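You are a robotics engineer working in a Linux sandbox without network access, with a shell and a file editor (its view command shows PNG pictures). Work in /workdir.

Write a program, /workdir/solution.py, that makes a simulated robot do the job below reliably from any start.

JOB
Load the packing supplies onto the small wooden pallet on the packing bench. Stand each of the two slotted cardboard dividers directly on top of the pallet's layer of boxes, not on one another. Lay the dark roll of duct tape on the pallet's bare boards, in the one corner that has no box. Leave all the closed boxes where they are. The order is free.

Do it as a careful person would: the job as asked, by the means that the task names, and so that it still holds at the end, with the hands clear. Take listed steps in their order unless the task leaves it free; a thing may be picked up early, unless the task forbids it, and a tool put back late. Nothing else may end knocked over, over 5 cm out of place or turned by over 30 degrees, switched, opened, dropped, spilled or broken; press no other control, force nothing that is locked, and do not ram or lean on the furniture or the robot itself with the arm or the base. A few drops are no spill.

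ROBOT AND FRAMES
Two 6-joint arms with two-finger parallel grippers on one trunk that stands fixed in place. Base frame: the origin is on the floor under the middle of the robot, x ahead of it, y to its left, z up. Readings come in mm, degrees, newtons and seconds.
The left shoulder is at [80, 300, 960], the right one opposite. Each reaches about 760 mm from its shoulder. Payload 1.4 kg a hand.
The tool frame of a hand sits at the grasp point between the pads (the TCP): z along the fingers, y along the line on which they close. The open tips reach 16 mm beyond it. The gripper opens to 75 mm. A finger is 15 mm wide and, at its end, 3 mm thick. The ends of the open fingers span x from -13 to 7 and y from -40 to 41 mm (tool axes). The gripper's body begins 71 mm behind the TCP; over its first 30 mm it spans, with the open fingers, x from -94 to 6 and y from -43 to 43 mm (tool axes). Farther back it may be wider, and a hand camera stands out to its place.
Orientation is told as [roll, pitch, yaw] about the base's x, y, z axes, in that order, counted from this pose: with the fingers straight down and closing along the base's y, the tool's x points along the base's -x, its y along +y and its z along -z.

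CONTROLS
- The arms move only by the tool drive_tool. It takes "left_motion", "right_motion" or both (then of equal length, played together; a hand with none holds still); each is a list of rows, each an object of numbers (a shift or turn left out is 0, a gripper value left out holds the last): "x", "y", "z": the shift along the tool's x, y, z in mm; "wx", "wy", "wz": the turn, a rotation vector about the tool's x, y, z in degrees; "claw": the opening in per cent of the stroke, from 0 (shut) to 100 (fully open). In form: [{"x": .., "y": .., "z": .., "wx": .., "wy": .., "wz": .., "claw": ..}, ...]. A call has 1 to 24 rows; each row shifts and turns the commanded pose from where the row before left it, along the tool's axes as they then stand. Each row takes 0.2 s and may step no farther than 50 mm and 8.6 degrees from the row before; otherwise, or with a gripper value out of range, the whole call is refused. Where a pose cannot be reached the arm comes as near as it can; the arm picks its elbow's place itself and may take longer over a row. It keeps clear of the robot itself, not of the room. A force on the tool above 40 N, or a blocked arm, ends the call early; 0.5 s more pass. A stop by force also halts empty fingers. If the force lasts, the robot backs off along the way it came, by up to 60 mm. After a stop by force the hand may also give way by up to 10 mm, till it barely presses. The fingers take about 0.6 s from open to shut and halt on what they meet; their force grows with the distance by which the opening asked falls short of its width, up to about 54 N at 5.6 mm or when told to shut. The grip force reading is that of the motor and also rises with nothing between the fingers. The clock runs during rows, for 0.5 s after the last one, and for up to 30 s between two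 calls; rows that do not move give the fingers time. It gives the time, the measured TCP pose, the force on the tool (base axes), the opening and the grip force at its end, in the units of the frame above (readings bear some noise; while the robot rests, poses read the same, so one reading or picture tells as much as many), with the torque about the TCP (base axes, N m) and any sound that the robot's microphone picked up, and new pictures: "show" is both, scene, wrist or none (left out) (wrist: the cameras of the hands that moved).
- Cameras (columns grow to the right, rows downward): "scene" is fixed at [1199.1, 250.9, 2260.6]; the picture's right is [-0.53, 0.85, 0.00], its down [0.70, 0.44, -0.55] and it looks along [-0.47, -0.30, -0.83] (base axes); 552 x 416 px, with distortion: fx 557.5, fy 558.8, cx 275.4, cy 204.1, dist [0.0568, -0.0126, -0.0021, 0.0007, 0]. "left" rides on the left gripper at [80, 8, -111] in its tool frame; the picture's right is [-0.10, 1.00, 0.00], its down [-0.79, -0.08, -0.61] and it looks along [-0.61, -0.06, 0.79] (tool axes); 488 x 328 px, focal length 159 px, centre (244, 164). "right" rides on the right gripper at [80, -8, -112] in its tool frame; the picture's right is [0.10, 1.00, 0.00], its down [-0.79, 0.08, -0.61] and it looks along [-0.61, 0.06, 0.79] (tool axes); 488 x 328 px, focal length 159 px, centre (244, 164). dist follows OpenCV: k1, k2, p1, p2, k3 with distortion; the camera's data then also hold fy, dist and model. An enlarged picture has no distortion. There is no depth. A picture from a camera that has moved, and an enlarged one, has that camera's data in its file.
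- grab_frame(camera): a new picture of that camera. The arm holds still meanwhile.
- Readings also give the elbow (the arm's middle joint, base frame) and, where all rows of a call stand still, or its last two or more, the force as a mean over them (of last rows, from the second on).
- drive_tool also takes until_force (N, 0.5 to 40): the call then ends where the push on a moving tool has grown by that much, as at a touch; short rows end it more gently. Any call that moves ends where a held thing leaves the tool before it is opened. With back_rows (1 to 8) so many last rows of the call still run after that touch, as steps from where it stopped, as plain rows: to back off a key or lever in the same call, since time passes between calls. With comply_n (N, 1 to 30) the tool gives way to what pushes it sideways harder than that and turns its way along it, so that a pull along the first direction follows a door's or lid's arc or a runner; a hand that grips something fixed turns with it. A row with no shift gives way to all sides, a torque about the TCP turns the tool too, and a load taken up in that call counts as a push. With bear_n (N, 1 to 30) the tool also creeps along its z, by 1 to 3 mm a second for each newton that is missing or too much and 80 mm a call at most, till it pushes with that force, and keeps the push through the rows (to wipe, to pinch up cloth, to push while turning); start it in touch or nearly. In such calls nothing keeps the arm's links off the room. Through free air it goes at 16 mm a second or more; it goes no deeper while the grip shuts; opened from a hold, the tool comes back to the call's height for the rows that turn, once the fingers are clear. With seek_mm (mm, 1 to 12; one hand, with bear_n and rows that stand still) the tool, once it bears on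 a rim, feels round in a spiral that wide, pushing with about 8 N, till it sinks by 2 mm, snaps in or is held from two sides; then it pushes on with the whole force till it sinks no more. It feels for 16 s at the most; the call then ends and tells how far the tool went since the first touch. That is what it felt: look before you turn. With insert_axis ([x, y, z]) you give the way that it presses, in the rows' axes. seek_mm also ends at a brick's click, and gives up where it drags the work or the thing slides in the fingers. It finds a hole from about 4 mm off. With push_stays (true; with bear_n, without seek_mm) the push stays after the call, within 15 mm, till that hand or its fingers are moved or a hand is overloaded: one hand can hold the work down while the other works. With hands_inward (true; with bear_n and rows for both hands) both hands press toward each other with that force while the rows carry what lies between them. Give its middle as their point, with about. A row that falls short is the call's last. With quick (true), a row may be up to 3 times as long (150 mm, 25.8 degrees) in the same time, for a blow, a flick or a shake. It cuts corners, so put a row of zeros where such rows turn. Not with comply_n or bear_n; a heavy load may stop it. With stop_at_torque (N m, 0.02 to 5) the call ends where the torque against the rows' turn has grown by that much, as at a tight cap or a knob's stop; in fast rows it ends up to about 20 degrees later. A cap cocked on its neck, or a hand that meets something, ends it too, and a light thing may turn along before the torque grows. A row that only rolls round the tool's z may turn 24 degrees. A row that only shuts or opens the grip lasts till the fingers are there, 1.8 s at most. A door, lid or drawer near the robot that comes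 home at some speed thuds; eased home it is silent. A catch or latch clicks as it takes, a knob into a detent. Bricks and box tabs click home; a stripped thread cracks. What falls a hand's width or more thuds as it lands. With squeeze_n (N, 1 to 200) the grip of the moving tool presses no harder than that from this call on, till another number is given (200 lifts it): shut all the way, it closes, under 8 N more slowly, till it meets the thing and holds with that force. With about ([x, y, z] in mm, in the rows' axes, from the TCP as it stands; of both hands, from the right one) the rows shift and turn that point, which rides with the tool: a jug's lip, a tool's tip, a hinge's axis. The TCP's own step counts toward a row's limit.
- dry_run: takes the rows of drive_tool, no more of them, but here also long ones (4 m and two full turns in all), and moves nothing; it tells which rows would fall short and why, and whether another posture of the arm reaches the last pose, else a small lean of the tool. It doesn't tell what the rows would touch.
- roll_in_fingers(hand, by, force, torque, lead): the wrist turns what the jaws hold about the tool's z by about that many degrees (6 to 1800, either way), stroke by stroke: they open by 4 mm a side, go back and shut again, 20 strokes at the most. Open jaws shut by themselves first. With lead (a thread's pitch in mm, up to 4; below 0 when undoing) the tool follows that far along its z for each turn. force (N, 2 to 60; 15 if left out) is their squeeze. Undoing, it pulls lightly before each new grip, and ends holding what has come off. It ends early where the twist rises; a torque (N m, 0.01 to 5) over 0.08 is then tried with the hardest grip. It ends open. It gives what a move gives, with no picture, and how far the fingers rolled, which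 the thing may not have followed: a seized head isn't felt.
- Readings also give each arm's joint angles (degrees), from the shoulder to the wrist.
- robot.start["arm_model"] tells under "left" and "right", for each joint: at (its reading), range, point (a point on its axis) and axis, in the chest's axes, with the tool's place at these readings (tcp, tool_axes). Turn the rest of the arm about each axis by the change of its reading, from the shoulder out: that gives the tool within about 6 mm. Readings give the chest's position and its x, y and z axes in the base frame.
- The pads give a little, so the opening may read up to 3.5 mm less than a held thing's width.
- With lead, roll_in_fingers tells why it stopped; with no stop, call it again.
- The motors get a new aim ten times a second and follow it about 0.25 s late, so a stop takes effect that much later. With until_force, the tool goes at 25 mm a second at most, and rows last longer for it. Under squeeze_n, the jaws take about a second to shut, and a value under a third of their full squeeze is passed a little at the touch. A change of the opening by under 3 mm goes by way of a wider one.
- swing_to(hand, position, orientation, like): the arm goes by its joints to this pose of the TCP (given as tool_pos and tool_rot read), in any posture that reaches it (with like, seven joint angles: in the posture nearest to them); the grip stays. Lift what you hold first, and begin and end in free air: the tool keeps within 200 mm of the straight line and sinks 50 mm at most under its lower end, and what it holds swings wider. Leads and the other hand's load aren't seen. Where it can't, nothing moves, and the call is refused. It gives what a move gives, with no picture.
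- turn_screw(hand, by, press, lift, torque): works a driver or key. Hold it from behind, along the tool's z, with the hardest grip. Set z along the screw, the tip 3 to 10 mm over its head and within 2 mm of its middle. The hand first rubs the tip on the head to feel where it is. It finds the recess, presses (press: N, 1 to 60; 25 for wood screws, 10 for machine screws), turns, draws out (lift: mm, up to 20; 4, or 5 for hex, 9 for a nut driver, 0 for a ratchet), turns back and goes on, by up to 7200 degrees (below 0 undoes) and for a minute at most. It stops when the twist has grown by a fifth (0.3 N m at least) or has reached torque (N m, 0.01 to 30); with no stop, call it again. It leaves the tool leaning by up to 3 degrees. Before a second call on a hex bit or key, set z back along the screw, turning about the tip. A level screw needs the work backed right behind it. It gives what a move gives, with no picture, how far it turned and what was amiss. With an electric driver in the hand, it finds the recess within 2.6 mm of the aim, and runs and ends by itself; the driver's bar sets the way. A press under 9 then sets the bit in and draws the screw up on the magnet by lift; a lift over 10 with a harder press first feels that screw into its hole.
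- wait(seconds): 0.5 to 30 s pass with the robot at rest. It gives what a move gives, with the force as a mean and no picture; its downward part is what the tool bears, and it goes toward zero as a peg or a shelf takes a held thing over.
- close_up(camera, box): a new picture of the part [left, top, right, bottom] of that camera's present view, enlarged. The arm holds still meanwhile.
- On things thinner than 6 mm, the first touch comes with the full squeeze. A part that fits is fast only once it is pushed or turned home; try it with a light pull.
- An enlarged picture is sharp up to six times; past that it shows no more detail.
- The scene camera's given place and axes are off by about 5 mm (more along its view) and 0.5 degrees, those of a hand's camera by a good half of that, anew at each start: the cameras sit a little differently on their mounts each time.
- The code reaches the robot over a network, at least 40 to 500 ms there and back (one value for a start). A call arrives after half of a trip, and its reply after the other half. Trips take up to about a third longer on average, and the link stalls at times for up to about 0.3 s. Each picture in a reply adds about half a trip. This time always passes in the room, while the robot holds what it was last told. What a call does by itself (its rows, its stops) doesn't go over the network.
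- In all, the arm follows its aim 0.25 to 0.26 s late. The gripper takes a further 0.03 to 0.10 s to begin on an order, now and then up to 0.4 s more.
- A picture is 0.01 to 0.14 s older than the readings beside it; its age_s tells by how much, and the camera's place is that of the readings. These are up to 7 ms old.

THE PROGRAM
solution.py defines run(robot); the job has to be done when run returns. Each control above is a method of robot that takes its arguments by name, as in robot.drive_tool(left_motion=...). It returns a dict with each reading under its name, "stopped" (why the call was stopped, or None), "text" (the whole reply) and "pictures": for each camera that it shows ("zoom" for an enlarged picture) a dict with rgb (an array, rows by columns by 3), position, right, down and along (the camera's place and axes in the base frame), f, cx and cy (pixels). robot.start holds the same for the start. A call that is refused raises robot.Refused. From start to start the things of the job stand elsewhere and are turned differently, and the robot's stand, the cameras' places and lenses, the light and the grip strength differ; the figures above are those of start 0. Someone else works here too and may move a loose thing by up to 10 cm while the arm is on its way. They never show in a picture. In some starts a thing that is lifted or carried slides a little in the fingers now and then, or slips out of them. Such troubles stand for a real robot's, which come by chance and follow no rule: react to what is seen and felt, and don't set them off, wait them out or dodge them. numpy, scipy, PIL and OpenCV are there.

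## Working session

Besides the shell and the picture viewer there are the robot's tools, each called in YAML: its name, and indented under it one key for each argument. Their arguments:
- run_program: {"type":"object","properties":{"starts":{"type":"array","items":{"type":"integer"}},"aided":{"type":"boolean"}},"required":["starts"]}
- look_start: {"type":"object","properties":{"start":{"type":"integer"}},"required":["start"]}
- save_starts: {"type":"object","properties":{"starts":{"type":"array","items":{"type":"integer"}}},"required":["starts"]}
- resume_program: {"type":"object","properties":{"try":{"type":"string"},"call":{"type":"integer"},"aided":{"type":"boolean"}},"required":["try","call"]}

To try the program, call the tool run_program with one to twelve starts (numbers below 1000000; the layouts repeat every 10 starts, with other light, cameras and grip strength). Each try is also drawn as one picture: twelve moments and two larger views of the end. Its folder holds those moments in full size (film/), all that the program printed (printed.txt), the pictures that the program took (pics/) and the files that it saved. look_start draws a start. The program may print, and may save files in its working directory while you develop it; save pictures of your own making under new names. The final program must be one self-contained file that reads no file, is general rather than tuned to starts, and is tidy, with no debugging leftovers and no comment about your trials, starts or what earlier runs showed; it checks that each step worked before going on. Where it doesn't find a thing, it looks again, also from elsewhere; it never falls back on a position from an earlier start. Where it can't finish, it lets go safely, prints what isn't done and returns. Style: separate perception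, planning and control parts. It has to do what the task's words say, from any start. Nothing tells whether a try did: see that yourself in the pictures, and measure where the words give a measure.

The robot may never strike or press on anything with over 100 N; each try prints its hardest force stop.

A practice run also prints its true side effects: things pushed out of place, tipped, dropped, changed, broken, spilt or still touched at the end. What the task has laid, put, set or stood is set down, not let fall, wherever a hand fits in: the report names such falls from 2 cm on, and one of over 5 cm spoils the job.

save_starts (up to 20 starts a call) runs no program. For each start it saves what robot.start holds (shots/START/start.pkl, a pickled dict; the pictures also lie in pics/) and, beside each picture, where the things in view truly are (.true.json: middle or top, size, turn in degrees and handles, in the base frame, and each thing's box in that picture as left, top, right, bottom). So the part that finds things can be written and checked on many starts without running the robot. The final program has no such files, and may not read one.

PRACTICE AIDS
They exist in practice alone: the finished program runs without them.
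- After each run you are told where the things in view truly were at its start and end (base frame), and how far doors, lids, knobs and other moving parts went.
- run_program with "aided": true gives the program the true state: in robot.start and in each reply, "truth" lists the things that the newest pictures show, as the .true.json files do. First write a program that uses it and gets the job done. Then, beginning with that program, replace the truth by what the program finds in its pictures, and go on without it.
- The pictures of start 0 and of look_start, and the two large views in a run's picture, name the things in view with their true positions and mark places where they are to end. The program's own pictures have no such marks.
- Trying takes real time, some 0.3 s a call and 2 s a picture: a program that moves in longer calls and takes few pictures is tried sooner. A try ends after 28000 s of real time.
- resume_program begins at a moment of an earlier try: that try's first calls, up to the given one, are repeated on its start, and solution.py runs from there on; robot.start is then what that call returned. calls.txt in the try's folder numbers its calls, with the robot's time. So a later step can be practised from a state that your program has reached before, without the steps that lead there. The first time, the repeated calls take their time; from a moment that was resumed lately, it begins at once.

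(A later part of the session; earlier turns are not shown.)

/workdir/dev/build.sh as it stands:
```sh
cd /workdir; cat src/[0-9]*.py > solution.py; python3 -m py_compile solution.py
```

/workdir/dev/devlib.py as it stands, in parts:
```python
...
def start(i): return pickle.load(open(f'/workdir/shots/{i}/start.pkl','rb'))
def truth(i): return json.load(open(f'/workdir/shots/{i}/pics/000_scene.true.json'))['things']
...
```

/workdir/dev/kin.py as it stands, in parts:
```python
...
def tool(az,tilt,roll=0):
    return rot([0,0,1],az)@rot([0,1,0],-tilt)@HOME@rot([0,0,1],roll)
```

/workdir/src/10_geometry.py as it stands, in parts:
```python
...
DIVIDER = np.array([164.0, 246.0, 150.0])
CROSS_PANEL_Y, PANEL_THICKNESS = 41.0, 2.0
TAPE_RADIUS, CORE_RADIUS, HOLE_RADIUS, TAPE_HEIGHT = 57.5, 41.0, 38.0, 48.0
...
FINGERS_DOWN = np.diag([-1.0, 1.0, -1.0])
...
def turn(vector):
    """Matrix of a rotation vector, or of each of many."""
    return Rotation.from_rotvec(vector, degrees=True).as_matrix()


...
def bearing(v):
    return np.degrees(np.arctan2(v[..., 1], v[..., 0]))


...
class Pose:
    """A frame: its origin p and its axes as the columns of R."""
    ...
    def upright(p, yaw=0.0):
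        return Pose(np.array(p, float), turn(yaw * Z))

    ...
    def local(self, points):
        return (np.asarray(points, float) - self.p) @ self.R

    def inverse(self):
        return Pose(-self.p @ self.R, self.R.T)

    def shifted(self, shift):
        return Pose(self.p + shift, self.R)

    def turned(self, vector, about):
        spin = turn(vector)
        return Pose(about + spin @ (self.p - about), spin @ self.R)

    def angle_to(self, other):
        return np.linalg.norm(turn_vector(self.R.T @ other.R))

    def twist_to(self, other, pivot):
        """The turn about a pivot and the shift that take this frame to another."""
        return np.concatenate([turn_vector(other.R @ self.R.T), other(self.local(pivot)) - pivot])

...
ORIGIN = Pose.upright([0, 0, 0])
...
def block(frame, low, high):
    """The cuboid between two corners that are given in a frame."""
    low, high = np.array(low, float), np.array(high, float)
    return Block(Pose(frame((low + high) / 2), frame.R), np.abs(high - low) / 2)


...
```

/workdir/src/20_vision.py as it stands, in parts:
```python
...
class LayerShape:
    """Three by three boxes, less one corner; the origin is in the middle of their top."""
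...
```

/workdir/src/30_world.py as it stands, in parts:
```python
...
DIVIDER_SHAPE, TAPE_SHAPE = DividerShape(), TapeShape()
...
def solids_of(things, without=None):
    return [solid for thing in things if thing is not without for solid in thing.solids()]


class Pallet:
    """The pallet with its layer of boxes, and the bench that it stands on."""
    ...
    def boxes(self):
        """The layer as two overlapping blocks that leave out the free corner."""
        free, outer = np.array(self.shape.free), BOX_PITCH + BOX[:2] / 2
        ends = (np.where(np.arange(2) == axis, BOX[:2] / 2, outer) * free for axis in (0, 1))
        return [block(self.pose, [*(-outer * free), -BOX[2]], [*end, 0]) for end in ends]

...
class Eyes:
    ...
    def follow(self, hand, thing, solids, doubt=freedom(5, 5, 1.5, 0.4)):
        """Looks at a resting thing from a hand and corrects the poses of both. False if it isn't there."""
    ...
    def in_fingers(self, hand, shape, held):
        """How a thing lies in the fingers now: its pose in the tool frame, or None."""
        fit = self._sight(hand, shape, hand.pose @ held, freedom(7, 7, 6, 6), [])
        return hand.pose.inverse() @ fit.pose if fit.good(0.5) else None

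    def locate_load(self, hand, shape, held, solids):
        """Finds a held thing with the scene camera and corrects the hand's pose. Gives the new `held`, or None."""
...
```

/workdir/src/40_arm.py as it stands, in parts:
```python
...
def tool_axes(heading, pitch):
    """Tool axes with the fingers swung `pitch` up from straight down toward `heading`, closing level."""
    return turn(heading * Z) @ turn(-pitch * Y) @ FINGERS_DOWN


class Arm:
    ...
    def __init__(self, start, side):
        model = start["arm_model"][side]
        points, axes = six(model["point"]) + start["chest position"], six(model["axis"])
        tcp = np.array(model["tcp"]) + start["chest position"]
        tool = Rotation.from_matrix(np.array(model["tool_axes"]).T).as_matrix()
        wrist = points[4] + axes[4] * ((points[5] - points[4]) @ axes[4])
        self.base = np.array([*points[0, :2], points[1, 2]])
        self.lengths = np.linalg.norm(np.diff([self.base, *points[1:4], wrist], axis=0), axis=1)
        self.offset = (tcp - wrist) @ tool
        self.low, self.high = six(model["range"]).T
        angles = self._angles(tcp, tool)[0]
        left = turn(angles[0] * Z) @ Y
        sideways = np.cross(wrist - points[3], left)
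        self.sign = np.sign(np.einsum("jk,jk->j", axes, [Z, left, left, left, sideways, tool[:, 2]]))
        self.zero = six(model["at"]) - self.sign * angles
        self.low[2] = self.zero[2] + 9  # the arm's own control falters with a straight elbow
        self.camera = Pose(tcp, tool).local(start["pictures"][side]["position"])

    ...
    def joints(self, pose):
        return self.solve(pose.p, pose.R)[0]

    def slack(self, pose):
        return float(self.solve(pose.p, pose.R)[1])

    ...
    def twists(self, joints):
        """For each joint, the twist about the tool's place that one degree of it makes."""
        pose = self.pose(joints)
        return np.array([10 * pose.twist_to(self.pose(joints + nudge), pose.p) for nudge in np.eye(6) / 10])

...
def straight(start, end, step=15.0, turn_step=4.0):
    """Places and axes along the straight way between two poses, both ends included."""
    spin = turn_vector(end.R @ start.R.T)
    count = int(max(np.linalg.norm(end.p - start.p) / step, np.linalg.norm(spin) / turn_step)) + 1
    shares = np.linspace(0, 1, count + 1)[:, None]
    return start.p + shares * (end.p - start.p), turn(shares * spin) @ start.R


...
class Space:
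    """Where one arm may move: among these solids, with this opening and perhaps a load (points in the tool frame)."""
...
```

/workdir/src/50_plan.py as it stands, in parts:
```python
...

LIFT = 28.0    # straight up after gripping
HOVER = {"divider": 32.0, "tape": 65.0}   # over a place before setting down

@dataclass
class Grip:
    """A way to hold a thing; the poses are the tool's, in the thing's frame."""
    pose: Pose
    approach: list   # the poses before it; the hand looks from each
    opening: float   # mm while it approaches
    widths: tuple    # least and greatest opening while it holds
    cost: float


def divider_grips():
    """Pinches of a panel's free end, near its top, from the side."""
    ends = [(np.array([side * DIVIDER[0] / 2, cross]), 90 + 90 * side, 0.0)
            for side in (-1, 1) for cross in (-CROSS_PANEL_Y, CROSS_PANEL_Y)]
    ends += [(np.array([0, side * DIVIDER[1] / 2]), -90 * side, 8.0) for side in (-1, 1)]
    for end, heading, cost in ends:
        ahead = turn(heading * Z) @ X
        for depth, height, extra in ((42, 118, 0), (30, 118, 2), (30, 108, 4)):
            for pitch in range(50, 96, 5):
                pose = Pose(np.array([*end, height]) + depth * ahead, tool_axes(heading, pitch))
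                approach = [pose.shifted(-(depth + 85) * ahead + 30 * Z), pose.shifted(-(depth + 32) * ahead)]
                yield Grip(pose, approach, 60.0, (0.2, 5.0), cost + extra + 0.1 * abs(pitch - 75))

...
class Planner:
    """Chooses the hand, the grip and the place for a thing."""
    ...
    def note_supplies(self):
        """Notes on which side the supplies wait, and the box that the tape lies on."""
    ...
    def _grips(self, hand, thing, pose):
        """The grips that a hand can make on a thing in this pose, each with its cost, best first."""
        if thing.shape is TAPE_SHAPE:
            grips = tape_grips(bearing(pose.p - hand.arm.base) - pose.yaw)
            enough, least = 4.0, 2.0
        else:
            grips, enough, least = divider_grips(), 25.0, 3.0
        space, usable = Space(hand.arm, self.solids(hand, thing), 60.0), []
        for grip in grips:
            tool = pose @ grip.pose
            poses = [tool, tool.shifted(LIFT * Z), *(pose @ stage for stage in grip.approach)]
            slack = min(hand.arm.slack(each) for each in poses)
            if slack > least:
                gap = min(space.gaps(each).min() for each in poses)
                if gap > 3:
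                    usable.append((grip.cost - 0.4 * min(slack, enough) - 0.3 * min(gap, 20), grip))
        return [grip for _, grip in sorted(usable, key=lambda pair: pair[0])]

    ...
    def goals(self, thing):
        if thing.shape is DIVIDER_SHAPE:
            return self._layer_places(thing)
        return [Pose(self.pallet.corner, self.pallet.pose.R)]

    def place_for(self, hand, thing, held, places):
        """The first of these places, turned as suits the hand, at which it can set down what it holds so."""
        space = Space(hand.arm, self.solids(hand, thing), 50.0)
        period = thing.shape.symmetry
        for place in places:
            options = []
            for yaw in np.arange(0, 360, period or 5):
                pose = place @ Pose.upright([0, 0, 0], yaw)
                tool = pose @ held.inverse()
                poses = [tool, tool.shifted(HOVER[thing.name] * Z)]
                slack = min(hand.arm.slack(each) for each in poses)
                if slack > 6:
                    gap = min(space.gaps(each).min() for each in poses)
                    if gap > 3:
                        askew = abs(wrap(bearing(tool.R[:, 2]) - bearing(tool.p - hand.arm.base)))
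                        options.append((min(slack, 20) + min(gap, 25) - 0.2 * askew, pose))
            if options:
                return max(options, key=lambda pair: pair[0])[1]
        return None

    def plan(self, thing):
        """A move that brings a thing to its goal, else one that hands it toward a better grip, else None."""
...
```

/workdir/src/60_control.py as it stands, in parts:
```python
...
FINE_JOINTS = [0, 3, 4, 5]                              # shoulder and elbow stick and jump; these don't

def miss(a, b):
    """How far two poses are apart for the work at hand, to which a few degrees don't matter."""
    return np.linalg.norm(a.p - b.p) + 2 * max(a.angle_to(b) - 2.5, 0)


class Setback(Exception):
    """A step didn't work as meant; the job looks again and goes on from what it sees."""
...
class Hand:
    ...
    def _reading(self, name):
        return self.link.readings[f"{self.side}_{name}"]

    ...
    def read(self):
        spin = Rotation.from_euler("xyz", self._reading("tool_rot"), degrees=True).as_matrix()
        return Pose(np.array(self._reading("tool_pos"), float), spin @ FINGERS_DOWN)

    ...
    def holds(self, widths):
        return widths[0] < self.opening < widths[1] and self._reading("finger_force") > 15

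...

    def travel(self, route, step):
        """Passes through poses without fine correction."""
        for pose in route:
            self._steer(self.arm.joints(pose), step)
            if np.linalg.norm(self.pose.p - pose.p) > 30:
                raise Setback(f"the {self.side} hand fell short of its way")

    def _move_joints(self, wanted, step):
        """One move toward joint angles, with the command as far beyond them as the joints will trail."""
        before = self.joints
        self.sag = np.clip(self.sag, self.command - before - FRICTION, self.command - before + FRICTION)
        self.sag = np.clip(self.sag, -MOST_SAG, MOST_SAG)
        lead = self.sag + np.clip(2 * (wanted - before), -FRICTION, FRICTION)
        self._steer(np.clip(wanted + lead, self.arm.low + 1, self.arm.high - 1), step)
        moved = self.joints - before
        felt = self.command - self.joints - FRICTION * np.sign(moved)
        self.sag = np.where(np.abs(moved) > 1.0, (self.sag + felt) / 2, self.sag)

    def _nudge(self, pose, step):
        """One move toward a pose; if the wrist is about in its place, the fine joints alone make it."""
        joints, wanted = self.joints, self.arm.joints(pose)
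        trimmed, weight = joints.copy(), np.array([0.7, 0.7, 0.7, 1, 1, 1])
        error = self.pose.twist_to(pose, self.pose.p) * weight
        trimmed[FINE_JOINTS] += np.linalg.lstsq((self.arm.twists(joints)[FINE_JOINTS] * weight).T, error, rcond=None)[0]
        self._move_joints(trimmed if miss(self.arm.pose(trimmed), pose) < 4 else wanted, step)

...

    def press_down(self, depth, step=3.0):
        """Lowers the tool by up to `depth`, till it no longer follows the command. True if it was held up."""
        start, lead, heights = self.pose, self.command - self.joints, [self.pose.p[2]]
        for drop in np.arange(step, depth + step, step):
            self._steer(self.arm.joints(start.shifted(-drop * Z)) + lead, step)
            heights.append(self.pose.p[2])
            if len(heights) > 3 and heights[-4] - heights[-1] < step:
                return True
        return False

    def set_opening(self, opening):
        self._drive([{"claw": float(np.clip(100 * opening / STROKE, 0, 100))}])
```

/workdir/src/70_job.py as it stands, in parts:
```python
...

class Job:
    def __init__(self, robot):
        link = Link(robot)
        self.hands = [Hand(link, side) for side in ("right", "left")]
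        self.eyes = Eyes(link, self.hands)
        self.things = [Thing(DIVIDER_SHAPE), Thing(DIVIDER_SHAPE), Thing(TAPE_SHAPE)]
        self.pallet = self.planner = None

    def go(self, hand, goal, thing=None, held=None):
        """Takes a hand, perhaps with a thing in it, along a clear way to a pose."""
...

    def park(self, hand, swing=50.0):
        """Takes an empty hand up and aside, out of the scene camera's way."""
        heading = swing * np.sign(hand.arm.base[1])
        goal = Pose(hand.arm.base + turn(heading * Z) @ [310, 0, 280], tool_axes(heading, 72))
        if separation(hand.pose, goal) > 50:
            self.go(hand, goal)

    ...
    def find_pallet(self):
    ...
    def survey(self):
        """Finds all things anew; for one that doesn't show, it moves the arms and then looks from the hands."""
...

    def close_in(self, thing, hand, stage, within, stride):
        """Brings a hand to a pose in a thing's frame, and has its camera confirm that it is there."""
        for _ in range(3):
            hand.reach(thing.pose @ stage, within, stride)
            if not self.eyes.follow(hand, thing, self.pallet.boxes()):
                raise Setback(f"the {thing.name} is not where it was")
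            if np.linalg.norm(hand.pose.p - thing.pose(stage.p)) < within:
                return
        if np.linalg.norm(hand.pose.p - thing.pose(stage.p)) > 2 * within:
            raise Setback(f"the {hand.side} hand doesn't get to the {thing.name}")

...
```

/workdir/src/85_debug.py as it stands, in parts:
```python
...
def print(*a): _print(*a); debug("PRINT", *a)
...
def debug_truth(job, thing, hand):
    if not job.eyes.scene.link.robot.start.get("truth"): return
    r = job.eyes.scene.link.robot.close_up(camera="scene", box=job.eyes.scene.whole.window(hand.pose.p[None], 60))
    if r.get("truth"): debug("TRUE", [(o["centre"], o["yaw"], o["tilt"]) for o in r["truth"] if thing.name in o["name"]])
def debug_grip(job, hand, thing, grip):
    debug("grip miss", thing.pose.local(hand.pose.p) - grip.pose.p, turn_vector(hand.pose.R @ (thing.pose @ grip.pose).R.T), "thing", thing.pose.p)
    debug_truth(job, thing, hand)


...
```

```bash
cd /workdir && python3 - <<'E'
p='src/60_control.py'; s=open(p).read()
s=s.replace('''def miss(a, b):
    """How far two poses are apart for the work at hand, to which a few degrees don't matter."""
    return np.linalg.norm(a.p - b.p) + 2 * max(a.angle_to(b) - 2.5, 0)
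''','''def miss(tool, aim):
    """How far a tool is off its aim. Depth along the fingers counts half, and a few degrees not at all."""
    return np.linalg.norm(aim.local(tool.p) * [1, 1, 0.5]) + 2 * max(tool.angle_to(aim) - 3, 0)
''')
a=s.index('    def travel('); b=s.index('    def _move_joints(')
s=s[:a]+s[b:]
a=s.index('    def _nudge('); b=s.index('    def press_down(')
s=s[:a]+'''    def _nudge(self, pose, step, within):
        """One move toward a pose; the fine joints alone make it if they can come near enough."""
        trimmed, weight = self.joints, np.array([0.7, 0.7, 0.7, 1, 1, 1])
        error = self.pose.twist_to(pose, self.pose.p) * weight
        trimmed[FINE_JOINTS] += np.linalg.lstsq((self.arm.twists(trimmed)[FINE_JOINTS] * weight).T, error, rcond=None)[0]
        self._move_joints(trimmed if miss(self.arm.pose(trimmed), pose) < within else self.arm.joints(pose), step)

    def travel(self, route, step):
        """Passes through poses without fine correction."""
        for pose in route:
            self._move_joints(self.arm.joints(pose), step)
            if np.linalg.norm(self.pose.p - pose.p) > 35:
                raise Setback(f"the {self.side} hand fell short of its way")

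    def reach(self, pose, within, stride=25.0):
        """Goes straight to a pose in strides, correcting after each, and as near as it can."""
        for p, R in list(zip(*straight(self.pose, pose, stride, turn_step=stride / 3)))[1:-1]:
            self._nudge(Pose(p, R), stride / 2.5, 2.0)
        for _ in range(6):
            if miss(self.pose, pose) < within:
                return
            self._nudge(pose, stride / 2.5, min(0.8 * within, 3.0))

'''+s[b:]
open(p,'w').write(s)

p='src/40_arm.py'; s=open(p).read()
s=s.replace('''        self.low[2] =''','''        self.wrist = -self.offset - self.lengths[3] * Z  # where the wrist pitches, in the tool frame
        self.low[2] =''')
open(p,'w').write(s)

p='src/50_plan.py'; s=open(p).read()
a=s.index('LIFT = 28'); b=s.index('@dataclass\nclass Move')
s=s[:a]+'''HOVER = {"divider": 32.0, "tape": 65.0}     # how high over its place a carried thing arrives
FINGER_CORNER = np.array([7.0, 0.0, 16.0])  # the corner of a fingertip that is lowest when the tool leans forward


@dataclass
class Stage:
    """A pose of the tool in a thing's frame, how near the hand has to come to it, and in what strides."""
    pose: Pose
    within: float
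    stride: float


@dataclass
class Grip:
    """A way to hold a thing; the poses are the tool's, in the thing's frame."""
    stages: list    # the hand looks from each, and shuts at the last
    lifted: Pose    # where it goes then
    opening: float  # while it approaches
    widths: tuple   # least and greatest opening while it holds
    cost: float

    @property
    def pose(self):
        return self.stages[-1].pose


def divider_grips():
    """Pinches of a panel's free end, near its top, from the side."""
    ends = [(np.array([side * DIVIDER[0] / 2, cross]), 90 + 90 * side, 0.0)
            for side in (-1, 1) for cross in (-CROSS_PANEL_Y, CROSS_PANEL_Y)]
    ends += [(np.array([0, side * DIVIDER[1] / 2]), -90 * side, 8.0) for side in (-1, 1)]
    for end, heading, cost in ends:
        ahead = turn(heading * Z) @ X
        for depth, height, extra in ((42, 118, 0), (30, 118, 2), (30, 108, 4)):
            for pitch in range(50, 96, 5):
                pose = Pose(np.array([*end, height]) + depth * ahead, tool_axes(heading, pitch))
                stages = [Stage(pose.shifted(-(depth + 85) * ahead + 30 * Z), 25, 30),
                          Stage(pose.shifted(-(depth + 32) * ahead), 6, 30), Stage(pose, 2.5, 25)]
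                yield Grip(stages, pose.shifted(28 * Z), 60.0, (0.2, 5.0), cost + extra + 0.1 * abs(pitch - 75))


def tape_grips(heading, wrist, deepest=18.0, chord=42.0):
    """Pinches of the roll's wall at its left or right, as steep as reach allows.

    One finger dips into the hole, as deep as lets it take up only `chord` of the hole's width.
    The wrist alone, which moves most finely, dips it in and lifts the roll.
    """
    for pitch in range(30, 84, 2):
        slope = np.radians(pitch)
        dip = min(deepest, chord * np.sin(slope) * np.cos(slope))
        behind, before = dip * np.tan(slope), min(dip / np.tan(slope), 15 * np.cos(slope))
        inner = np.sqrt(HOLE_RADIUS ** 2 - ((behind + before) / 2) ** 2)
        for side in (-1, 1):
            for swing in (0, -8, 8):
                frame = Pose.upright([0, 0, 0], heading + swing)
                lowest = [(behind - before) / 2, side * (inner + TAPE_RADIUS) / 2, TAPE_HEIGHT - dip]
                pose = frame @ Pose(np.array(lowest), tool_axes(0, pitch)) @ Pose(-FINGER_CORNER, np.eye(3))
                ahead, left = frame.R[:, 0], frame.R[:, 1]
                lever = (pose.p - pose(wrist)) @ ahead
                over, lifted = (pose.turned(-np.degrees(rise / lever) * left, pose(wrist)) for rise in (dip + 7, 28))
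                stages = [Stage(pose.shifted(-75 * ahead + 95 * Z), 25, 30), Stage(over.shifted(-22 * ahead + 16 * Z), 6, 30),
                          Stage(over, 3, 15), Stage(pose, 2.2, 9)]
                yield Grip(stages, lifted, 58.0, (12.0, 36.0), 0.5 * pitch + 0.05 * abs(swing) + 0.5 * side)


'''+s[b:]
s=s.replace('''            grips = tape_grips(bearing(pose.p - hand.arm.base) - pose.yaw)
            enough, least = 4.0, 2.0
        else:
            grips, enough, least = divider_grips(), 25.0, 3.0
''','''            grips = tape_grips(bearing(pose.p - hand.arm.base) - pose.yaw, hand.arm.wrist)
        else:
            grips = divider_grips()
''')
s=s.replace('''            tool = pose @ grip.pose
            poses = [tool, tool.shifted(LIFT * Z), *(pose @ stage for stage in grip.approach)]
''','''            poses = [pose @ grip.lifted, *(pose @ stage.pose for stage in grip.stages)]
''')
s=s.replace('if slack > least:','if slack > 6:')
s=s.replace('''                    usable.append((grip.cost - 0.4 * min(slack, enough) - 0.3 * min(gap, 20), grip))''',
'''                    usable.append((grip.cost - min(slack, 14) - 0.15 * min(slack, 25) - 0.3 * min(gap, 20), grip))''')
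open(p,'w').write(s)

p='src/70_job.py'; s=open(p).read()
s=s.replace('''class Job:
''','''@dataclass
class Hold:
    """A thing in a hand."""
    hand: Hand
    thing: Thing
    grip: Grip
    held: Pose  # the thing's pose in the tool frame

    @property
    def firm(self):
        return self.hand.holds(self.grip.widths)

    @property
    def pose(self):
        return self.hand.pose @ self.held

    def tool_for(self, pose):
        return pose @ self.held.inverse()


class Job:
''')
a=s.index('    def go('); b=s.index('    def park(')
s=s[:a]+'''    def go(self, hand, goal, hold=None):
        """Takes a hand, perhaps with a thing in it, along a clear way to a pose."""
        solids = self.planner.solids(hand, hold and hold.thing) if self.planner else [UNKNOWN_BENCH]
        load = hold.held(hold.thing.shape.points) if hold else None
        route = Space(hand.arm, solids, hand.opening, load).route(hand.pose, goal)
        if route is None:
            raise Setback(f"no clear way for the {hand.side} hand")
        debug("route", hand.side, [r.p.round() for r in route])
        hand.travel(route, 18.0 if hold else 28.0)

'''+s[b:]
s=s.replace('''@dataclass
class Hold:''','''UNKNOWN_BENCH = block(ORIGIN, [340, -1500, 0], [1500, 1500, 1190])  # kept clear of until the pallet is found


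@dataclass
class Hold:''')
a=s.index('    def close_in(')
s=s[:a]+'''    def close_in(self, thing, hand, stage):
        """Brings a hand to a stage of a grip, and has its camera confirm that it is there."""
        for _ in range(3):
            hand.reach(thing.pose @ stage.pose, stage.within, stage.stride)
            if not self.eyes.follow(hand, thing, self.pallet.boxes()):
                raise Setback(f"the {thing.name} is not where it was")
            if miss(hand.pose, thing.pose @ stage.pose) < 1.3 * stage.within:
                return
        if miss(hand.pose, thing.pose @ stage.pose) > 2.5 * stage.within:
            raise Setback(f"the {hand.side} hand doesn't get to the {thing.name}")

    def pick(self, thing, hand, grip):
        """Closes in on a thing stage by stage and grips it; backs out again if that fails."""
        hand.set_opening(grip.opening)
        self.go(hand, thing.pose @ grip.stages[0].pose)
        passed = []
        try:
            for stage in grip.stages:
                self.close_in(thing, hand, stage)
                passed.append(hand.pose)
            debug_grip(self, hand, thing, grip)
            hold = Hold(hand, thing, grip, hand.pose.inverse() @ thing.pose)
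            hand.set_opening(0)
            debug("grip", hand.opening, hand._reading("finger_force"))
            if not hold.firm:
                raise Setback(f"the fingers missed the {thing.name}")
            return hold
        except Setback:
            hand.set_opening(grip.opening)
            for pose in reversed(passed):
                hand.reach(pose, 10.0)
            raise

    def check(self, hold):
        """Makes sure that a thing is still held, and notes how it lies in the fingers now."""
        if not hold.firm:
            raise Setback(f"the {hold.thing.name} slipped out")
        hold.held = self.eyes.in_fingers(hold.hand, hold.thing.shape, hold.held) or hold.held
        debug("held", hold.hand.opening, hold.pose.tilt, hold.held.inverse().p)

    def set_down(self, hold, place):
        """Carries a held thing over its place and lowers it under the cameras' eyes."""
        hand, thing = hold.hand, hold.thing
        self.go(hand, hold.tool_for(place).shifted(HOVER[thing.name] * Z), hold)
        cover = self.pallet.boxes() + solids_of(self.things, thing)
        for height in (HOVER[thing.name] / 2, 10.0, 2.0):
            self.check(hold)
            hold.held = self.eyes.locate_load(hand, thing.shape, hold.held, cover) or hold.held
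            debug("hover", hold.pose.p - place.p, hold.pose.tilt)
            hand.reach(hold.tool_for(place).shifted(height * Z), 3.0, 15.0)
        touched = hand.press_down(12.0)
        debug("down", touched, hold.pose.p - place.p)
        debug_truth(self, thing, hand)

    def let_go(self, hold):
        """Opens the fingers and draws them out the way that they came in."""
        hand, grip = hold.hand, hold.grip
        frame = hand.pose @ grip.pose.inverse()
        hold.thing.pose = Pose.upright(hold.pose.p, hold.pose.yaw)
        hand.set_opening(50.0)
        for stage in grip.stages[-2:0:-1]:
            hand.reach(frame @ stage.pose, 8.0, 30.0)

    def deliver(self, hold, place):
        """Sets a gripped thing down: at its place, else at another one that serves, else where it came from."""
        hand, thing = hold.hand, hold.thing
        choices = [[place], [place], self.planner.goals(thing)[:200:3], [thing.pose]]
        for attempt, places in enumerate(choices):
            try:
                if attempt == 0:
                    hand.reach(thing.pose @ hold.grip.lifted, 8.0, 15.0)
                self.check(hold)
                place = self.planner.place_for(hand, thing, hold.held, places)
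                if place:
                    return self.set_down(hold, place)
            except Setback as setback:
                print(setback)
                debug_truth(self, thing, hand)
                if not hold.firm:
                    return
        hand.press_down(350.0, 8.0)

    def next_thing(self):
        waiting = [thing for thing in self.things if thing.seen and not self.pallet.holds(thing)]
        return max(waiting, key=lambda thing: (thing.shape is DIVIDER_SHAPE, thing.pose.p[2]), default=None)

    def work(self):
        self.find_pallet()
        for _ in range(9):
            try:
                self.survey()
                thing = self.next_thing()
                if thing is None or not all(thing.seen for thing in self.things):
                    return
                move = self.planner.plan(thing)
                if move is None:
                    print("no plan")
                    return
                debug("plan", thing.name, thing.pose.p, move.hand.side, move.grip.pose.p, "pitch", 180 - move.grip.pose.tilt, "slack", move.hand.arm.slack(thing.pose @ move.grip.pose), move.place.p, move.place.yaw)
                hold = self.pick(thing, move.hand, move.grip)
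                self.deliver(hold, move.place)
                self.let_go(hold)
            except Setback as setback:
                print(setback)


'''
open(p,'w').write(s)
E
sh dev/build.sh
cat > dev/t5.py <<'E'
exec(open('/workdir/dev/devlib.py').read())
debug=lambda *a:None
class FR:
    def __init__(s,i): s.start=start(i)
def setpose(h,P):
    h.link.readings[h.side+'_tool_pos']=P.p; h.link.readings[h.side+'_tool_rot']=Rotation.from_matrix(P.R@FINGERS_DOWN).as_euler('xyz',degrees=True)
def setup(i):
    T=truth(i); job=Job(FR(i))
    for h in job.hands: h.travel=lambda route,step,h=h: setpose(h,route[-1])
    for h in job.hands: job.park(h)
    pal=np.array([o for o in T if o['name']=='pallet stack'][0]['top'])
    job.pallet=Pallet(LayerShape((-1,1)),Pose.upright(pal)); job.planner=Planner(job.hands,job.pallet,job.things)
    d=pal+[-90,480,-60]; tp=np.array([o for o in T if 'tape' in o['name']][0]['centre'])-[0,0,24]
    for t,p in zip(job.things,(d,d-[0,0,150],tp)): t.pose,t.seen=Pose.upright(p),True
    job.planner.note_supplies()
    return job
def trial(job,t,tag):
    t0=time.time(); m=job.planner.plan(t)
    if m is None: print(tag,t.name,'NONE',t.pose.p); return None
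    h=m.hand; tool=t.pose@m.grip.pose; pl=m.place@m.grip.pose
    r1=Space(h.arm,job.planner.solids(h),60).route(h.pose,t.pose@m.grip.stages[0].pose)
    r2=Space(h.arm,job.planner.solids(h,t),2,m.grip.pose.inverse()(t.shape.points)).route(t.pose@m.grip.lifted,pl.shifted(HOVER[t.name]*Z))
    print(tag,t.name,t.pose.p,h.side,m.grip.pose.p,'pitch',round(180-tool.tilt),'slack',round(h.arm.slack(tool)),round(h.arm.slack(pl)),'->',job.pallet.pose.local(m.place.p),round(bearing(pl.R[:,2])),r1 and len(r1),r2 and len(r2),round(time.time()-t0,1))
    t.pose=m.place
    return m
if __name__=='__main__':
  for i in map(int,sys.argv[1:]):
    job=setup(i)
    for t in job.things: trial(job,t,i)
E
python3 dev/t5.py 0 1 2 3 4 5 6 7 8 9
```

```text
0 divider [ 520.  180. 1010.] right [-40. -41. 118.] pitch 85 slack 29 61 -> [   0. -140.    0.] 0 1 2 1.8
0 divider [520. 180. 860.] right [-40. -41. 118.] pitch 80 slack 30 47 -> [ 60. 140.   0.] 0 1 3 6.6
0 tape [730. 151. 970.] left [-13.2 -42.8  45.3] pitch 66 slack 14 69 -> [-134.  198. -110.] -51 1 2 2.2
1 divider [ 520.  230. 1010.] right [-40. -41. 118.] pitch 95 slack 24 66 -> [   0. -140.    0.] 0 2 2 1.6
1 divider [520. 230. 860.] right [-40. -41. 118.] pitch 80 slack 28 41 -> [ 60. 140.   0.] 0 1 3 5.2
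1 tape [729. 265. 970.] left [ -6.2 -44.5  44.8] pitch 64 slack 23 76 -> [-134.  198. -110.] -46 1 2 1.8
2 divider [ 520.  230. 1010.] right [-40. -41. 118.] pitch 95 slack 24 66 -> [   0. -140.    0.] 0 2 2 1.5
2 divider [520. 230. 860.] right [-40. -41. 118.] pitch 80 slack 28 41 -> [ 60. 140.   0.] 0 1 3 5.1
2 tape [743. 231. 970.] left [ -8.  -44.1  45.3] pitch 66 slack 14 74 -> [-134.  198. -110.] -44 1 2 2.0
3 divider [ 520.  230. 1010.] right [-40. -41. 118.] pitch 95 slack 24 66 -> [   0. -140.    0.] 0 2 2 1.4
3 divider [520. 230. 860.] right [-40. -41. 118.] pitch 80 slack 28 41 -> [ 60. 140.   0.] 0 1 3 5.0
3 tape [732. 255. 970.] left [ -6.9 -44.4  44.8] pitch 64 slack 19 76 -> [-134.  198. -110.] -47 1 2 2.0
4 divider [ 470.  180. 1010.] right [-40. -41. 118.] pitch 80 slack 26 58 -> [   0. -140.    0.] 0 2 2 1.4
4 divider [470. 180. 860.] right [-40. -41. 118.] pitch 70 slack 32 43 -> [ 60. 140.   0.] 0 1 3 5.4
4 tape [684. 214. 970.] left [-13.3 -43.8  45.1] pitch 54 slack 22 63 -> [-134.  198. -110.] -51 2 2 2.1
5 divider [ 570.  180. 1010.] right [-40. -41. 118.] pitch 95 slack 33 62 -> [   0. -140.    0.] 0 1 2 1.3
5 divider [570. 180. 860.] right [-52. -41. 118.] pitch 80 slack 34 31 -> [ 60. 140.   0.] 0 1 3 4.9
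5 tape [776. 200. 970.] left [ -7.4 -44.2  49.6] pitch 78 slack 15 67 -> [-134.  198. -110.] -46 1 2 1.6
6 divider [ 520.  230. 1010.] right [-40. -41. 118.] pitch 95 slack 24 66 -> [   0. -140.    0.] 0 2 2 1.3
6 divider [520. 230. 860.] right [-40. -41. 118.] pitch 80 slack 28 41 -> [ 60. 140.   0.] 0 1 3 4.9
6 tape [722. 276. 970.] left [ -5.9 -44.6  44.3] pitch 62 slack 23 74 -> [-134.  198. -110.] -45 1 2 1.6
7 divider [ 520.  230. 1010.] right [-40. -41. 118.] pitch 95 slack 24 66 -> [   0. -140.    0.] 0 2 2 1.3
7 divider [520. 230. 860.] right [-40. -41. 118.] pitch 80 slack 28 41 -> [ 60. 140.   0.] 0 1 3 4.7
7 tape [716. 182. 970.] left [-12.1 -43.3  44.3] pitch 62 slack 19 74 -> [-134.  198. -110.] -43 1 2 1.6
8 divider [ 470.  180. 1010.] right [-40. -41. 118.] pitch 80 slack 26 58 -> [   0. -140.    0.] 0 2 2 1.4
8 divider [470. 180. 860.] right [-40. -41. 118.] pitch 70 slack 32 43 -> [ 60. 140.   0.] 0 1 3 5.3
8 tape [682. 201. 970.] left [-14.2 -43.5  45.1] pitch 54 slack 22 63 -> [-134.  198. -110.] -52 2 2 2.3
9 divider [ 520.  230. 1010.] right [-40. -41. 118.] pitch 95 slack 24 66 -> [   0. -140.    0.] 0 2 2 1.3
9 divider [520. 230. 860.] right [-40. -41. 118.] pitch 80 slack 28 41 -> [ 60. 140.   0.] 0 1 3 5.1
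9 tape [727. 205. 970.] left [-10.2 -43.7  44.8] pitch 64 slack 19 76 -> [-134.  198. -110.] -46 1 2 2.0
```

run_program:
  starts: [20,21,22,23,24,25,26,27,28,29,1,13]
  aided: true

```text
start 20: the program ran to its end; ended at 368 s after 244 calls; force stops 0; side effects: none; picture: runs/011_start20/film.png
truly, at the start (base frame, mm): small cardboard divider middle [520.0, 180.0, 1085.0], turned -90.0 degrees; pallet stack top [610.0, -300.0, 1070.0], turned -90.0 degrees; small cardboard divider middle [520.0, 179.0, 935.0], turned -90.0 degrees; duct tape middle [730.0, 151.0, 994.0], turned -3.0 degrees; free pallet corner top [475.0, -100.0, 960.0], turned -90.0 degrees; cardboard box middle [476.0, -498.0, 1015.0], turned -90.0 degrees; cardboard box middle [476.0, -300.0, 1015.0], turned -90.0 degrees; cardboard box middle [610.0, -498.0, 1015.0], turned -90.0 degrees; cardboard box middle [610.0, -300.0, 1015.0], turned -91.0 degrees; small wooden pallet middle [610.0, -300.0, 910.0], turned -90.0 degrees
truly, at the end (base frame, mm): small cardboard divider middle [608.0, -440.0, 1145.0], turned -91.0 degrees; small cardboard divider middle [673.0, -163.0, 1145.0], turned -91.0 degrees; duct tape middle [483.0, -102.0, 984.0], turned -35.0 degrees; free pallet corner top [475.0, -100.0, 960.0], turned -90.0 degrees; cardboard box middle [476.0, -498.0, 1015.0], turned -90.0 degrees; cardboard box middle [476.0, -300.0, 1015.0], turned -90.0 degrees; cardboard box middle [610.0, -498.0, 1015.0], turned -90.0 degrees
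the left hand doesn't get to the tape

start 21: the program ran to its end; ended at 245 s after 192 calls; force stops 0; side effects: none; picture: runs/011_start21/film.png
truly, at the start (base frame, mm): small cardboard divider middle [520.0, 230.0, 1085.0], turned -90.0 degrees; pallet stack top [610.0, -250.0, 1070.0], turned -90.0 degrees; small cardboard divider middle [520.0, 229.0, 935.0], turned -90.0 degrees; duct tape middle [729.0, 265.0, 994.0], turned -75.0 degrees; free pallet corner top [475.0, -50.0, 960.0], turned -90.0 degrees; cardboard box middle [476.0, -448.0, 1015.0], turned -90.0 degrees; cardboard box middle [476.0, -250.0, 1015.0], turned -90.0 degrees; cardboard box middle [610.0, -448.0, 1015.0], turned -90.0 degrees; cardboard box middle [610.0, -250.0, 1015.0], turned -91.0 degrees; small wooden pallet middle [610.0, -250.0, 910.0], turned -90.0 degrees; cardboard box middle [730.0, 230.0, 915.0], turned -90.0 degrees
truly, at the end (base frame, mm): small cardboard divider middle [604.0, -391.0, 1145.0], turned -91.0 degrees; pallet stack top [610.0, -250.0, 1070.0], turned -90.0 degrees; small cardboard divider middle [667.0, -114.0, 1145.0], turned -88.0 degrees; duct tape middle [478.0, -53.0, 984.0], turned -109.0 degrees; free pallet corner top [475.0, -50.0, 960.0], turned -90.0 degrees; cardboard box middle [476.0, -448.0, 1015.0], turned -90.0 degrees; cardboard box middle [476.0, -250.0, 1015.0], turned -90.0 degrees; cardboard box middle [610.0, -448.0, 1015.0], turned -90.0 degrees
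truly, parts that move: right case flap turns from 0 (shut) to 165 (open) degrees: 125 at the start, 125 to 125 on the way, 125 at the end

start 22: the program ran to its end; ended at 332 s after 197 calls; force stops 0; side effects: none; picture: runs/011_start22/film.png
truly, at the start (base frame, mm): small cardboard divider middle [520.0, 230.0, 1085.0], turned -90.0 degrees; pallet stack top [610.0, -250.0, 1070.0], turned -90.0 degrees; small cardboard divider middle [520.0, 229.0, 935.0], turned -90.0 degrees; duct tape middle [743.0, 231.0, 994.0], turned 18.0 degrees; free pallet corner top [475.0, -50.0, 960.0], turned -90.0 degrees; cardboard box middle [476.0, -448.0, 1015.0], turned -90.0 degrees; cardboard box middle [476.0, -250.0, 1015.0], turned -90.0 degrees; cardboard box middle [610.0, -448.0, 1015.0], turned -90.0 degrees; cardboard box middle [610.0, -250.0, 1015.0], turned -91.0 degrees; small wooden pallet middle [610.0, -250.0, 910.0], turned -90.0 degrees; cardboard box middle [730.0, 230.0, 915.0], turned -90.0 degrees
truly, at the end (base frame, mm): small cardboard divider middle [607.0, -389.0, 1145.0], turned -90.0 degrees; small cardboard divider middle [672.0, -118.0, 1145.0], turned -90.0 degrees; duct tape middle [476.0, -48.0, 984.0], turned -16.0 degrees; free pallet corner top [475.0, -50.0, 960.0], turned -90.0 degrees; cardboard box middle [476.0, -448.0, 1015.0], turned -90.0 degrees; cardboard box middle [476.0, -250.0, 1015.0], turned -90.0 degrees; cardboard box middle [610.0, -448.0, 1015.0], turned -90.0 degrees
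truly, parts that move: right case flap turns from 0 (shut) to 165 (open) degrees: 125 at the start, 125 to 125 on the way, 125 at the end

start 23: the program ran to its end; ended at 268 s after 201 calls; force stops 0; side effects: none; picture: runs/011_start23/film.png
truly, at the start (base frame, mm): small cardboard divider middle [520.0, 230.0, 1085.0], turned -90.0 degrees; pallet stack top [610.0, -250.0, 1070.0], turned -90.0 degrees; small cardboard divider middle [520.0, 229.0, 935.0], turned -90.0 degrees; duct tape middle [732.0, 255.0, 994.0], turned -14.0 degrees; free pallet corner top [475.0, -50.0, 960.0], turned -90.0 degrees; cardboard box middle [476.0, -448.0, 1015.0], turned -90.0 degrees; cardboard box middle [476.0, -250.0, 1015.0], turned -90.0 degrees; cardboard box middle [610.0, -448.0, 1015.0], turned -90.0 degrees; cardboard box middle [610.0, -250.0, 1015.0], turned -91.0 degrees; small wooden pallet middle [610.0, -250.0, 910.0], turned -90.0 degrees; cardboard box middle [730.0, 230.0, 915.0], turned -90.0 degrees
truly, at the end (base frame, mm): small cardboard divider middle [606.0, -390.0, 1145.0], turned -91.0 degrees; small cardboard divider middle [674.0, -123.0, 1145.0], turned -90.0 degrees; duct tape middle [482.0, -55.0, 984.0], turned -51.0 degrees; free pallet corner top [475.0, -50.0, 960.0], turned -90.0 degrees; cardboard box middle [476.0, -448.0, 1015.0], turned -90.0 degrees; cardboard box middle [476.0, -250.0, 1015.0], turned -90.0 degrees; cardboard box middle [610.0, -448.0, 1015.0], turned -90.0 degrees
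truly, parts that move: right case flap turns from 0 (shut) to 165 (open) degrees: 125 at the start, 125 to 125 on the way, 125 at the end

start 24: the program ran to its end; ended at 261 s after 207 calls; force stops 0; side effects: none; picture: runs/011_start24/film.png
truly, at the start (base frame, mm): small cardboard divider middle [470.0, 180.0, 1085.0], turned -90.0 degrees; pallet stack top [560.0, -300.0, 1070.0], turned -90.0 degrees; small cardboard divider middle [470.0, 179.0, 935.0], turned -90.0 degrees; duct tape middle [684.0, 214.0, 994.0], turned 73.0 degrees; free pallet corner top [425.0, -100.0, 960.0], turned -90.0 degrees; cardboard box middle [426.0, -498.0, 1015.0], turned -90.0 degrees; cardboard box middle [426.0, -300.0, 1015.0], turned -90.0 degrees; cardboard box middle [560.0, -498.0, 1015.0], turned -90.0 degrees; cardboard box middle [560.0, -300.0, 1015.0], turned -91.0 degrees; small wooden pallet middle [560.0, -300.0, 910.0], turned -90.0 degrees; cardboard box middle [680.0, 180.0, 915.0], turned -90.0 degrees
truly, at the end (base frame, mm): small cardboard divider middle [564.0, -439.0, 1145.0], turned -90.0 degrees; small cardboard divider middle [621.0, -157.0, 1145.0], turned -90.0 degrees; duct tape middle [426.0, -103.0, 984.0], turned 40.0 degrees; cardboard box middle [426.0, -498.0, 1015.0], turned -90.0 degrees; cardboard box middle [426.0, -300.0, 1015.0], turned -90.0 degrees; cardboard box middle [560.0, -498.0, 1015.0], turned -90.0 degrees; cardboard box middle [560.0, -300.0, 1015.0], turned -91.0 degrees
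truly, parts that move: right case flap turns from 0 (shut) to 165 (open) degrees: 125 at the start, 125 to 125 on the way, 125 at the end

start 25: the program ran to its end; ended at 271 s after 185 calls; force stops 0; side effects: none; picture: runs/011_start25/film.png
truly, at the start (base frame, mm): small cardboard divider middle [570.0, 180.0, 1085.0], turned -90.0 degrees; pallet stack top [660.0, -300.0, 1070.0], turned -90.0 degrees; small cardboard divider middle [570.0, 179.0, 935.0], turned -90.0 degrees; duct tape middle [776.0, 200.0, 994.0], turned -90.0 degrees; free pallet corner top [525.0, -100.0, 960.0], turned -90.0 degrees; cardboard box middle [526.0, -300.0, 1015.0], turned -90.0 degrees; cardboard box middle [526.0, -498.0, 1015.0], turned -90.0 degrees; small wooden pallet middle [660.0, -300.0, 910.0], turned -90.0 degrees; cardboard box middle [660.0, -300.0, 1015.0], turned -91.0 degrees; cardboard box middle [780.0, 180.0, 915.0], turned -90.0 degrees; cardboard box middle [660.0, -498.0, 1015.0], turned -90.0 degrees; cardboard box middle [660.0, -102.0, 1015.0], turned -90.0 degrees
truly, at the end (base frame, mm): small cardboard divider middle [654.0, -439.0, 1145.0], turned -91.0 degrees; pallet stack top [660.0, -300.0, 1070.0], turned -90.0 degrees; small cardboard divider middle [726.0, -159.0, 1145.0], turned -93.0 degrees; duct tape middle [530.0, -107.0, 984.0], turned -132.0 degrees; free pallet corner top [525.0, -100.0, 960.0], turned -90.0 degrees; cardboard box middle [526.0, -498.0, 1015.0], turned -90.0 degrees; cardboard box middle [526.0, -300.0, 1015.0], turned -90.0 degrees
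truly, parts that move: right case flap turns from 0 (shut) to 165 (open) degrees: 125 at the start, 125 to 125 on the way, 125 at the end

start 26: the program ran to its end; ended at 337 s after 245 calls; force stops 0; side effects: none; picture: runs/011_start26/film.png
truly, at the start (base frame, mm): small cardboard divider middle [520.0, 230.0, 1085.0], turned -90.0 degrees; pallet stack top [610.0, -250.0, 1070.0], turned -90.0 degrees; small cardboard divider middle [520.0, 229.0, 935.0], turned -90.0 degrees; duct tape middle [722.0, 276.0, 994.0], turned -94.0 degrees; free pallet corner top [475.0, -50.0, 960.0], turned -90.0 degrees; cardboard box middle [476.0, -448.0, 1015.0], turned -90.0 degrees; cardboard box middle [476.0, -250.0, 1015.0], turned -90.0 degrees; cardboard box middle [610.0, -448.0, 1015.0], turned -90.0 degrees; cardboard box middle [610.0, -250.0, 1015.0], turned -91.0 degrees; small wooden pallet middle [610.0, -250.0, 910.0], turned -90.0 degrees; cardboard box middle [730.0, 230.0, 915.0], turned -90.0 degrees
truly, at the end (base frame, mm): small cardboard divider middle [610.0, -388.0, 1145.0], turned -90.0 degrees; small cardboard divider middle [667.0, -105.0, 1145.0], turned -88.0 degrees; duct tape middle [477.0, -55.0, 984.0], turned -133.0 degrees; cardboard box middle [476.0, -448.0, 1015.0], turned -90.0 degrees; cardboard box middle [476.0, -250.0, 1015.0], turned -90.0 degrees; cardboard box middle [610.0, -448.0, 1015.0], turned -90.0 degrees
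truly, parts that move: right case flap turns from 0 (shut) to 165 (open) degrees: 125 at the start, 125 to 125 on the way, 125 at the end
the left hand was stopped: stopped in row 7 (left hand): the arm was blocked (hand on something outside); the commanded pose is now the measured one

start 27: the program ran to its end; ended at 258 s after 189 calls; force stops 0; side effects: none; picture: runs/011_start27/film.png
truly, at the start (base frame, mm): small cardboard divider middle [520.0, 230.0, 1085.0], turned -90.0 degrees; pallet stack top [610.0, -250.0, 1070.0], turned -90.0 degrees; small cardboard divider middle [520.0, 229.0, 935.0], turned -90.0 degrees; duct tape middle [716.0, 182.0, 994.0], turned -91.0 degrees; free pallet corner top [475.0, -50.0, 960.0], turned -90.0 degrees; cardboard box middle [476.0, -448.0, 1015.0], turned -90.0 degrees; cardboard box middle [476.0, -250.0, 1015.0], turned -90.0 degrees; cardboard box middle [610.0, -448.0, 1015.0], turned -90.0 degrees; cardboard box middle [610.0, -250.0, 1015.0], turned -91.0 degrees; small wooden pallet middle [610.0, -250.0, 910.0], turned -90.0 degrees; cardboard box middle [730.0, 230.0, 915.0], turned -90.0 degrees
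truly, at the end (base frame, mm): small cardboard divider middle [605.0, -388.0, 1145.0], turned -89.0 degrees; small cardboard divider middle [672.0, -130.0, 1145.0], turned -90.0 degrees; duct tape middle [481.0, -55.0, 984.0], turned -115.0 degrees; free pallet corner top [475.0, -50.0, 960.0], turned -90.0 degrees; cardboard box middle [476.0, -448.0, 1015.0], turned -90.0 degrees; cardboard box middle [476.0, -250.0, 1015.0], turned -90.0 degrees; cardboard box middle [610.0, -448.0, 1015.0], turned -90.0 degrees

start 28: the program ran to its end; ended at 282 s after 190 calls; force stops 0; side effects: none; picture: runs/011_start28/film.png
truly, at the start (base frame, mm): small cardboard divider middle [470.0, 180.0, 1085.0], turned -90.0 degrees; pallet stack top [560.0, -300.0, 1070.0], turned -90.0 degrees; small cardboard divider middle [470.0, 179.0, 935.0], turned -90.0 degrees; duct tape middle [682.0, 201.0, 994.0], turned -6.0 degrees; free pallet corner top [425.0, -100.0, 960.0], turned -90.0 degrees; cardboard box middle [426.0, -498.0, 1015.0], turned -90.0 degrees; cardboard box middle [426.0, -300.0, 1015.0], turned -90.0 degrees; cardboard box middle [560.0, -498.0, 1015.0], turned -90.0 degrees; cardboard box middle [560.0, -300.0, 1015.0], turned -91.0 degrees; small wooden pallet middle [560.0, -300.0, 910.0], turned -90.0 degrees; cardboard box middle [680.0, 180.0, 915.0], turned -90.0 degrees
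truly, at the end (base frame, mm): small cardboard divider middle [560.0, -435.0, 1145.0], turned -90.0 degrees; pallet stack top [560.0, -300.0, 1070.0], turned -90.0 degrees; small cardboard divider middle [619.0, -159.0, 1145.0], turned -90.0 degrees; duct tape middle [430.0, -104.0, 984.0], turned -41.0 degrees; free pallet corner top [425.0, -100.0, 960.0], turned -90.0 degrees; cardboard box middle [426.0, -498.0, 1015.0], turned -90.0 degrees; cardboard box middle [426.0, -300.0, 1015.0], turned -90.0 degrees; cardboard box middle [560.0, -498.0, 1015.0], turned -90.0 degrees; cardboard box middle [560.0, -300.0, 1015.0], turned -91.0 degrees
truly, parts that move: right case flap turns from 0 (shut) to 165 (open) degrees: 125 at the start, 125 to 125 on the way, 125 at the end

start 29: the program ran to its end; ended at 240 s after 190 calls; force stops 0; side effects: none; picture: runs/011_start29/film.png
truly, at the start (base frame, mm): small cardboard divider middle [520.0, 230.0, 1085.0], turned -90.0 degrees; pallet stack top [610.0, -250.0, 1070.0], turned -90.0 degrees; small cardboard divider middle [520.0, 229.0, 935.0], turned -90.0 degrees; duct tape middle [727.0, 205.0, 994.0], turned 93.0 degrees; free pallet corner top [475.0, -50.0, 960.0], turned -90.0 degrees; cardboard box middle [476.0, -448.0, 1015.0], turned -90.0 degrees; cardboard box middle [476.0, -250.0, 1015.0], turned -90.0 degrees; cardboard box middle [610.0, -448.0, 1015.0], turned -90.0 degrees; cardboard box middle [610.0, -250.0, 1015.0], turned -91.0 degrees; small wooden pallet middle [610.0, -250.0, 910.0], turned -90.0 degrees; cardboard box middle [730.0, 230.0, 915.0], turned -90.0 degrees
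truly, at the end (base frame, mm): small cardboard divider middle [609.0, -390.0, 1145.0], turned -90.0 degrees; small cardboard divider middle [671.0, -120.0, 1145.0], turned -90.0 degrees; duct tape middle [479.0, -56.0, 984.0], turned 62.0 degrees; free pallet corner top [475.0, -50.0, 960.0], turned -90.0 degrees; cardboard box middle [476.0, -448.0, 1015.0], turned -90.0 degrees; cardboard box middle [476.0, -250.0, 1015.0], turned -90.0 degrees; cardboard box middle [610.0, -448.0, 1015.0], turned -90.0 degrees

start 1: the program ran to its end; ended at 368 s after 279 calls; force stops 0; side effects: none; picture: runs/011_start1/film.png
truly, at the start (base frame, mm): small cardboard divider middle [520.0, 230.0, 1085.0], turned -90.0 degrees; pallet stack top [610.0, -250.0, 1070.0], turned -90.0 degrees; small cardboard divider middle [520.0, 229.0, 935.0], turned -90.0 degrees; duct tape middle [729.0, 265.0, 994.0], turned -75.0 degrees; free pallet corner top [475.0, -50.0, 960.0], turned -90.0 degrees; cardboard box middle [476.0, -448.0, 1015.0], turned -90.0 degrees; cardboard box middle [476.0, -250.0, 1015.0], turned -90.0 degrees; cardboard box middle [610.0, -448.0, 1015.0], turned -90.0 degrees; cardboard box middle [610.0, -250.0, 1015.0], turned -91.0 degrees; small wooden pallet middle [610.0, -250.0, 910.0], turned -90.0 degrees; cardboard box middle [730.0, 230.0, 915.0], turned -90.0 degrees
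truly, at the end (base frame, mm): small cardboard divider middle [607.0, -386.0, 1145.0], turned -89.0 degrees; small cardboard divider middle [667.0, -124.0, 1145.0], turned -88.0 degrees; duct tape middle [485.0, -45.0, 984.0], turned -104.0 degrees; cardboard box middle [476.0, -448.0, 1015.0], turned -90.0 degrees; cardboard box middle [476.0, -250.0, 1015.0], turned -90.0 degrees; cardboard box middle [610.0, -448.0, 1015.0], turned -90.0 degrees
truly, parts that move: right case flap turns from 0 (shut) to 165 (open) degrees: 125 at the start, 125 to 125 on the way, 125 at the end
the tape slipped out
the left hand was stopped: stopped in row 23 (left hand): the held thing left the tool; the commanded pose is now the measured one

start 13: the program ran to its end; ended at 283 s after 198 calls; force stops 0; side effects: none; picture: runs/011_start13/film.png
truly, at the start (base frame, mm): small cardboard divider middle [520.0, 230.0, 1085.0], turned -90.0 degrees; pallet stack top [610.0, -250.0, 1070.0], turned -90.0 degrees; small cardboard divider middle [520.0, 229.0, 935.0], turned -90.0 degrees; duct tape middle [732.0, 255.0, 994.0], turned -14.0 degrees; free pallet corner top [475.0, -50.0, 960.0], turned -90.0 degrees; cardboard box middle [476.0, -448.0, 1015.0], turned -90.0 degrees; cardboard box middle [476.0, -250.0, 1015.0], turned -90.0 degrees; cardboard box middle [610.0, -448.0, 1015.0], turned -90.0 degrees; cardboard box middle [610.0, -250.0, 1015.0], turned -91.0 degrees; small wooden pallet middle [610.0, -250.0, 910.0], turned -90.0 degrees; cardboard box middle [730.0, 230.0, 915.0], turned -90.0 degrees
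truly, at the end (base frame, mm): small cardboard divider middle [603.0, -389.0, 1145.0], turned -91.0 degrees; pallet stack top [610.0, -250.0, 1070.0], turned -90.0 degrees; small cardboard divider middle [665.0, -116.0, 1145.0], turned -90.0 degrees; duct tape middle [488.0, -62.0, 984.0], turned -52.0 degrees; free pallet corner top [475.0, -50.0, 960.0], turned -90.0 degrees; cardboard box middle [476.0, -448.0, 1015.0], turned -90.0 degrees; cardboard box middle [476.0, -250.0, 1015.0], turned -90.0 degrees; cardboard box middle [610.0, -448.0, 1015.0], turned -90.0 degrees
truly, parts that move: right case flap turns from 0 (shut) to 165 (open) degrees: 125 at the start, 125 to 125 on the way, 125 at the end
```

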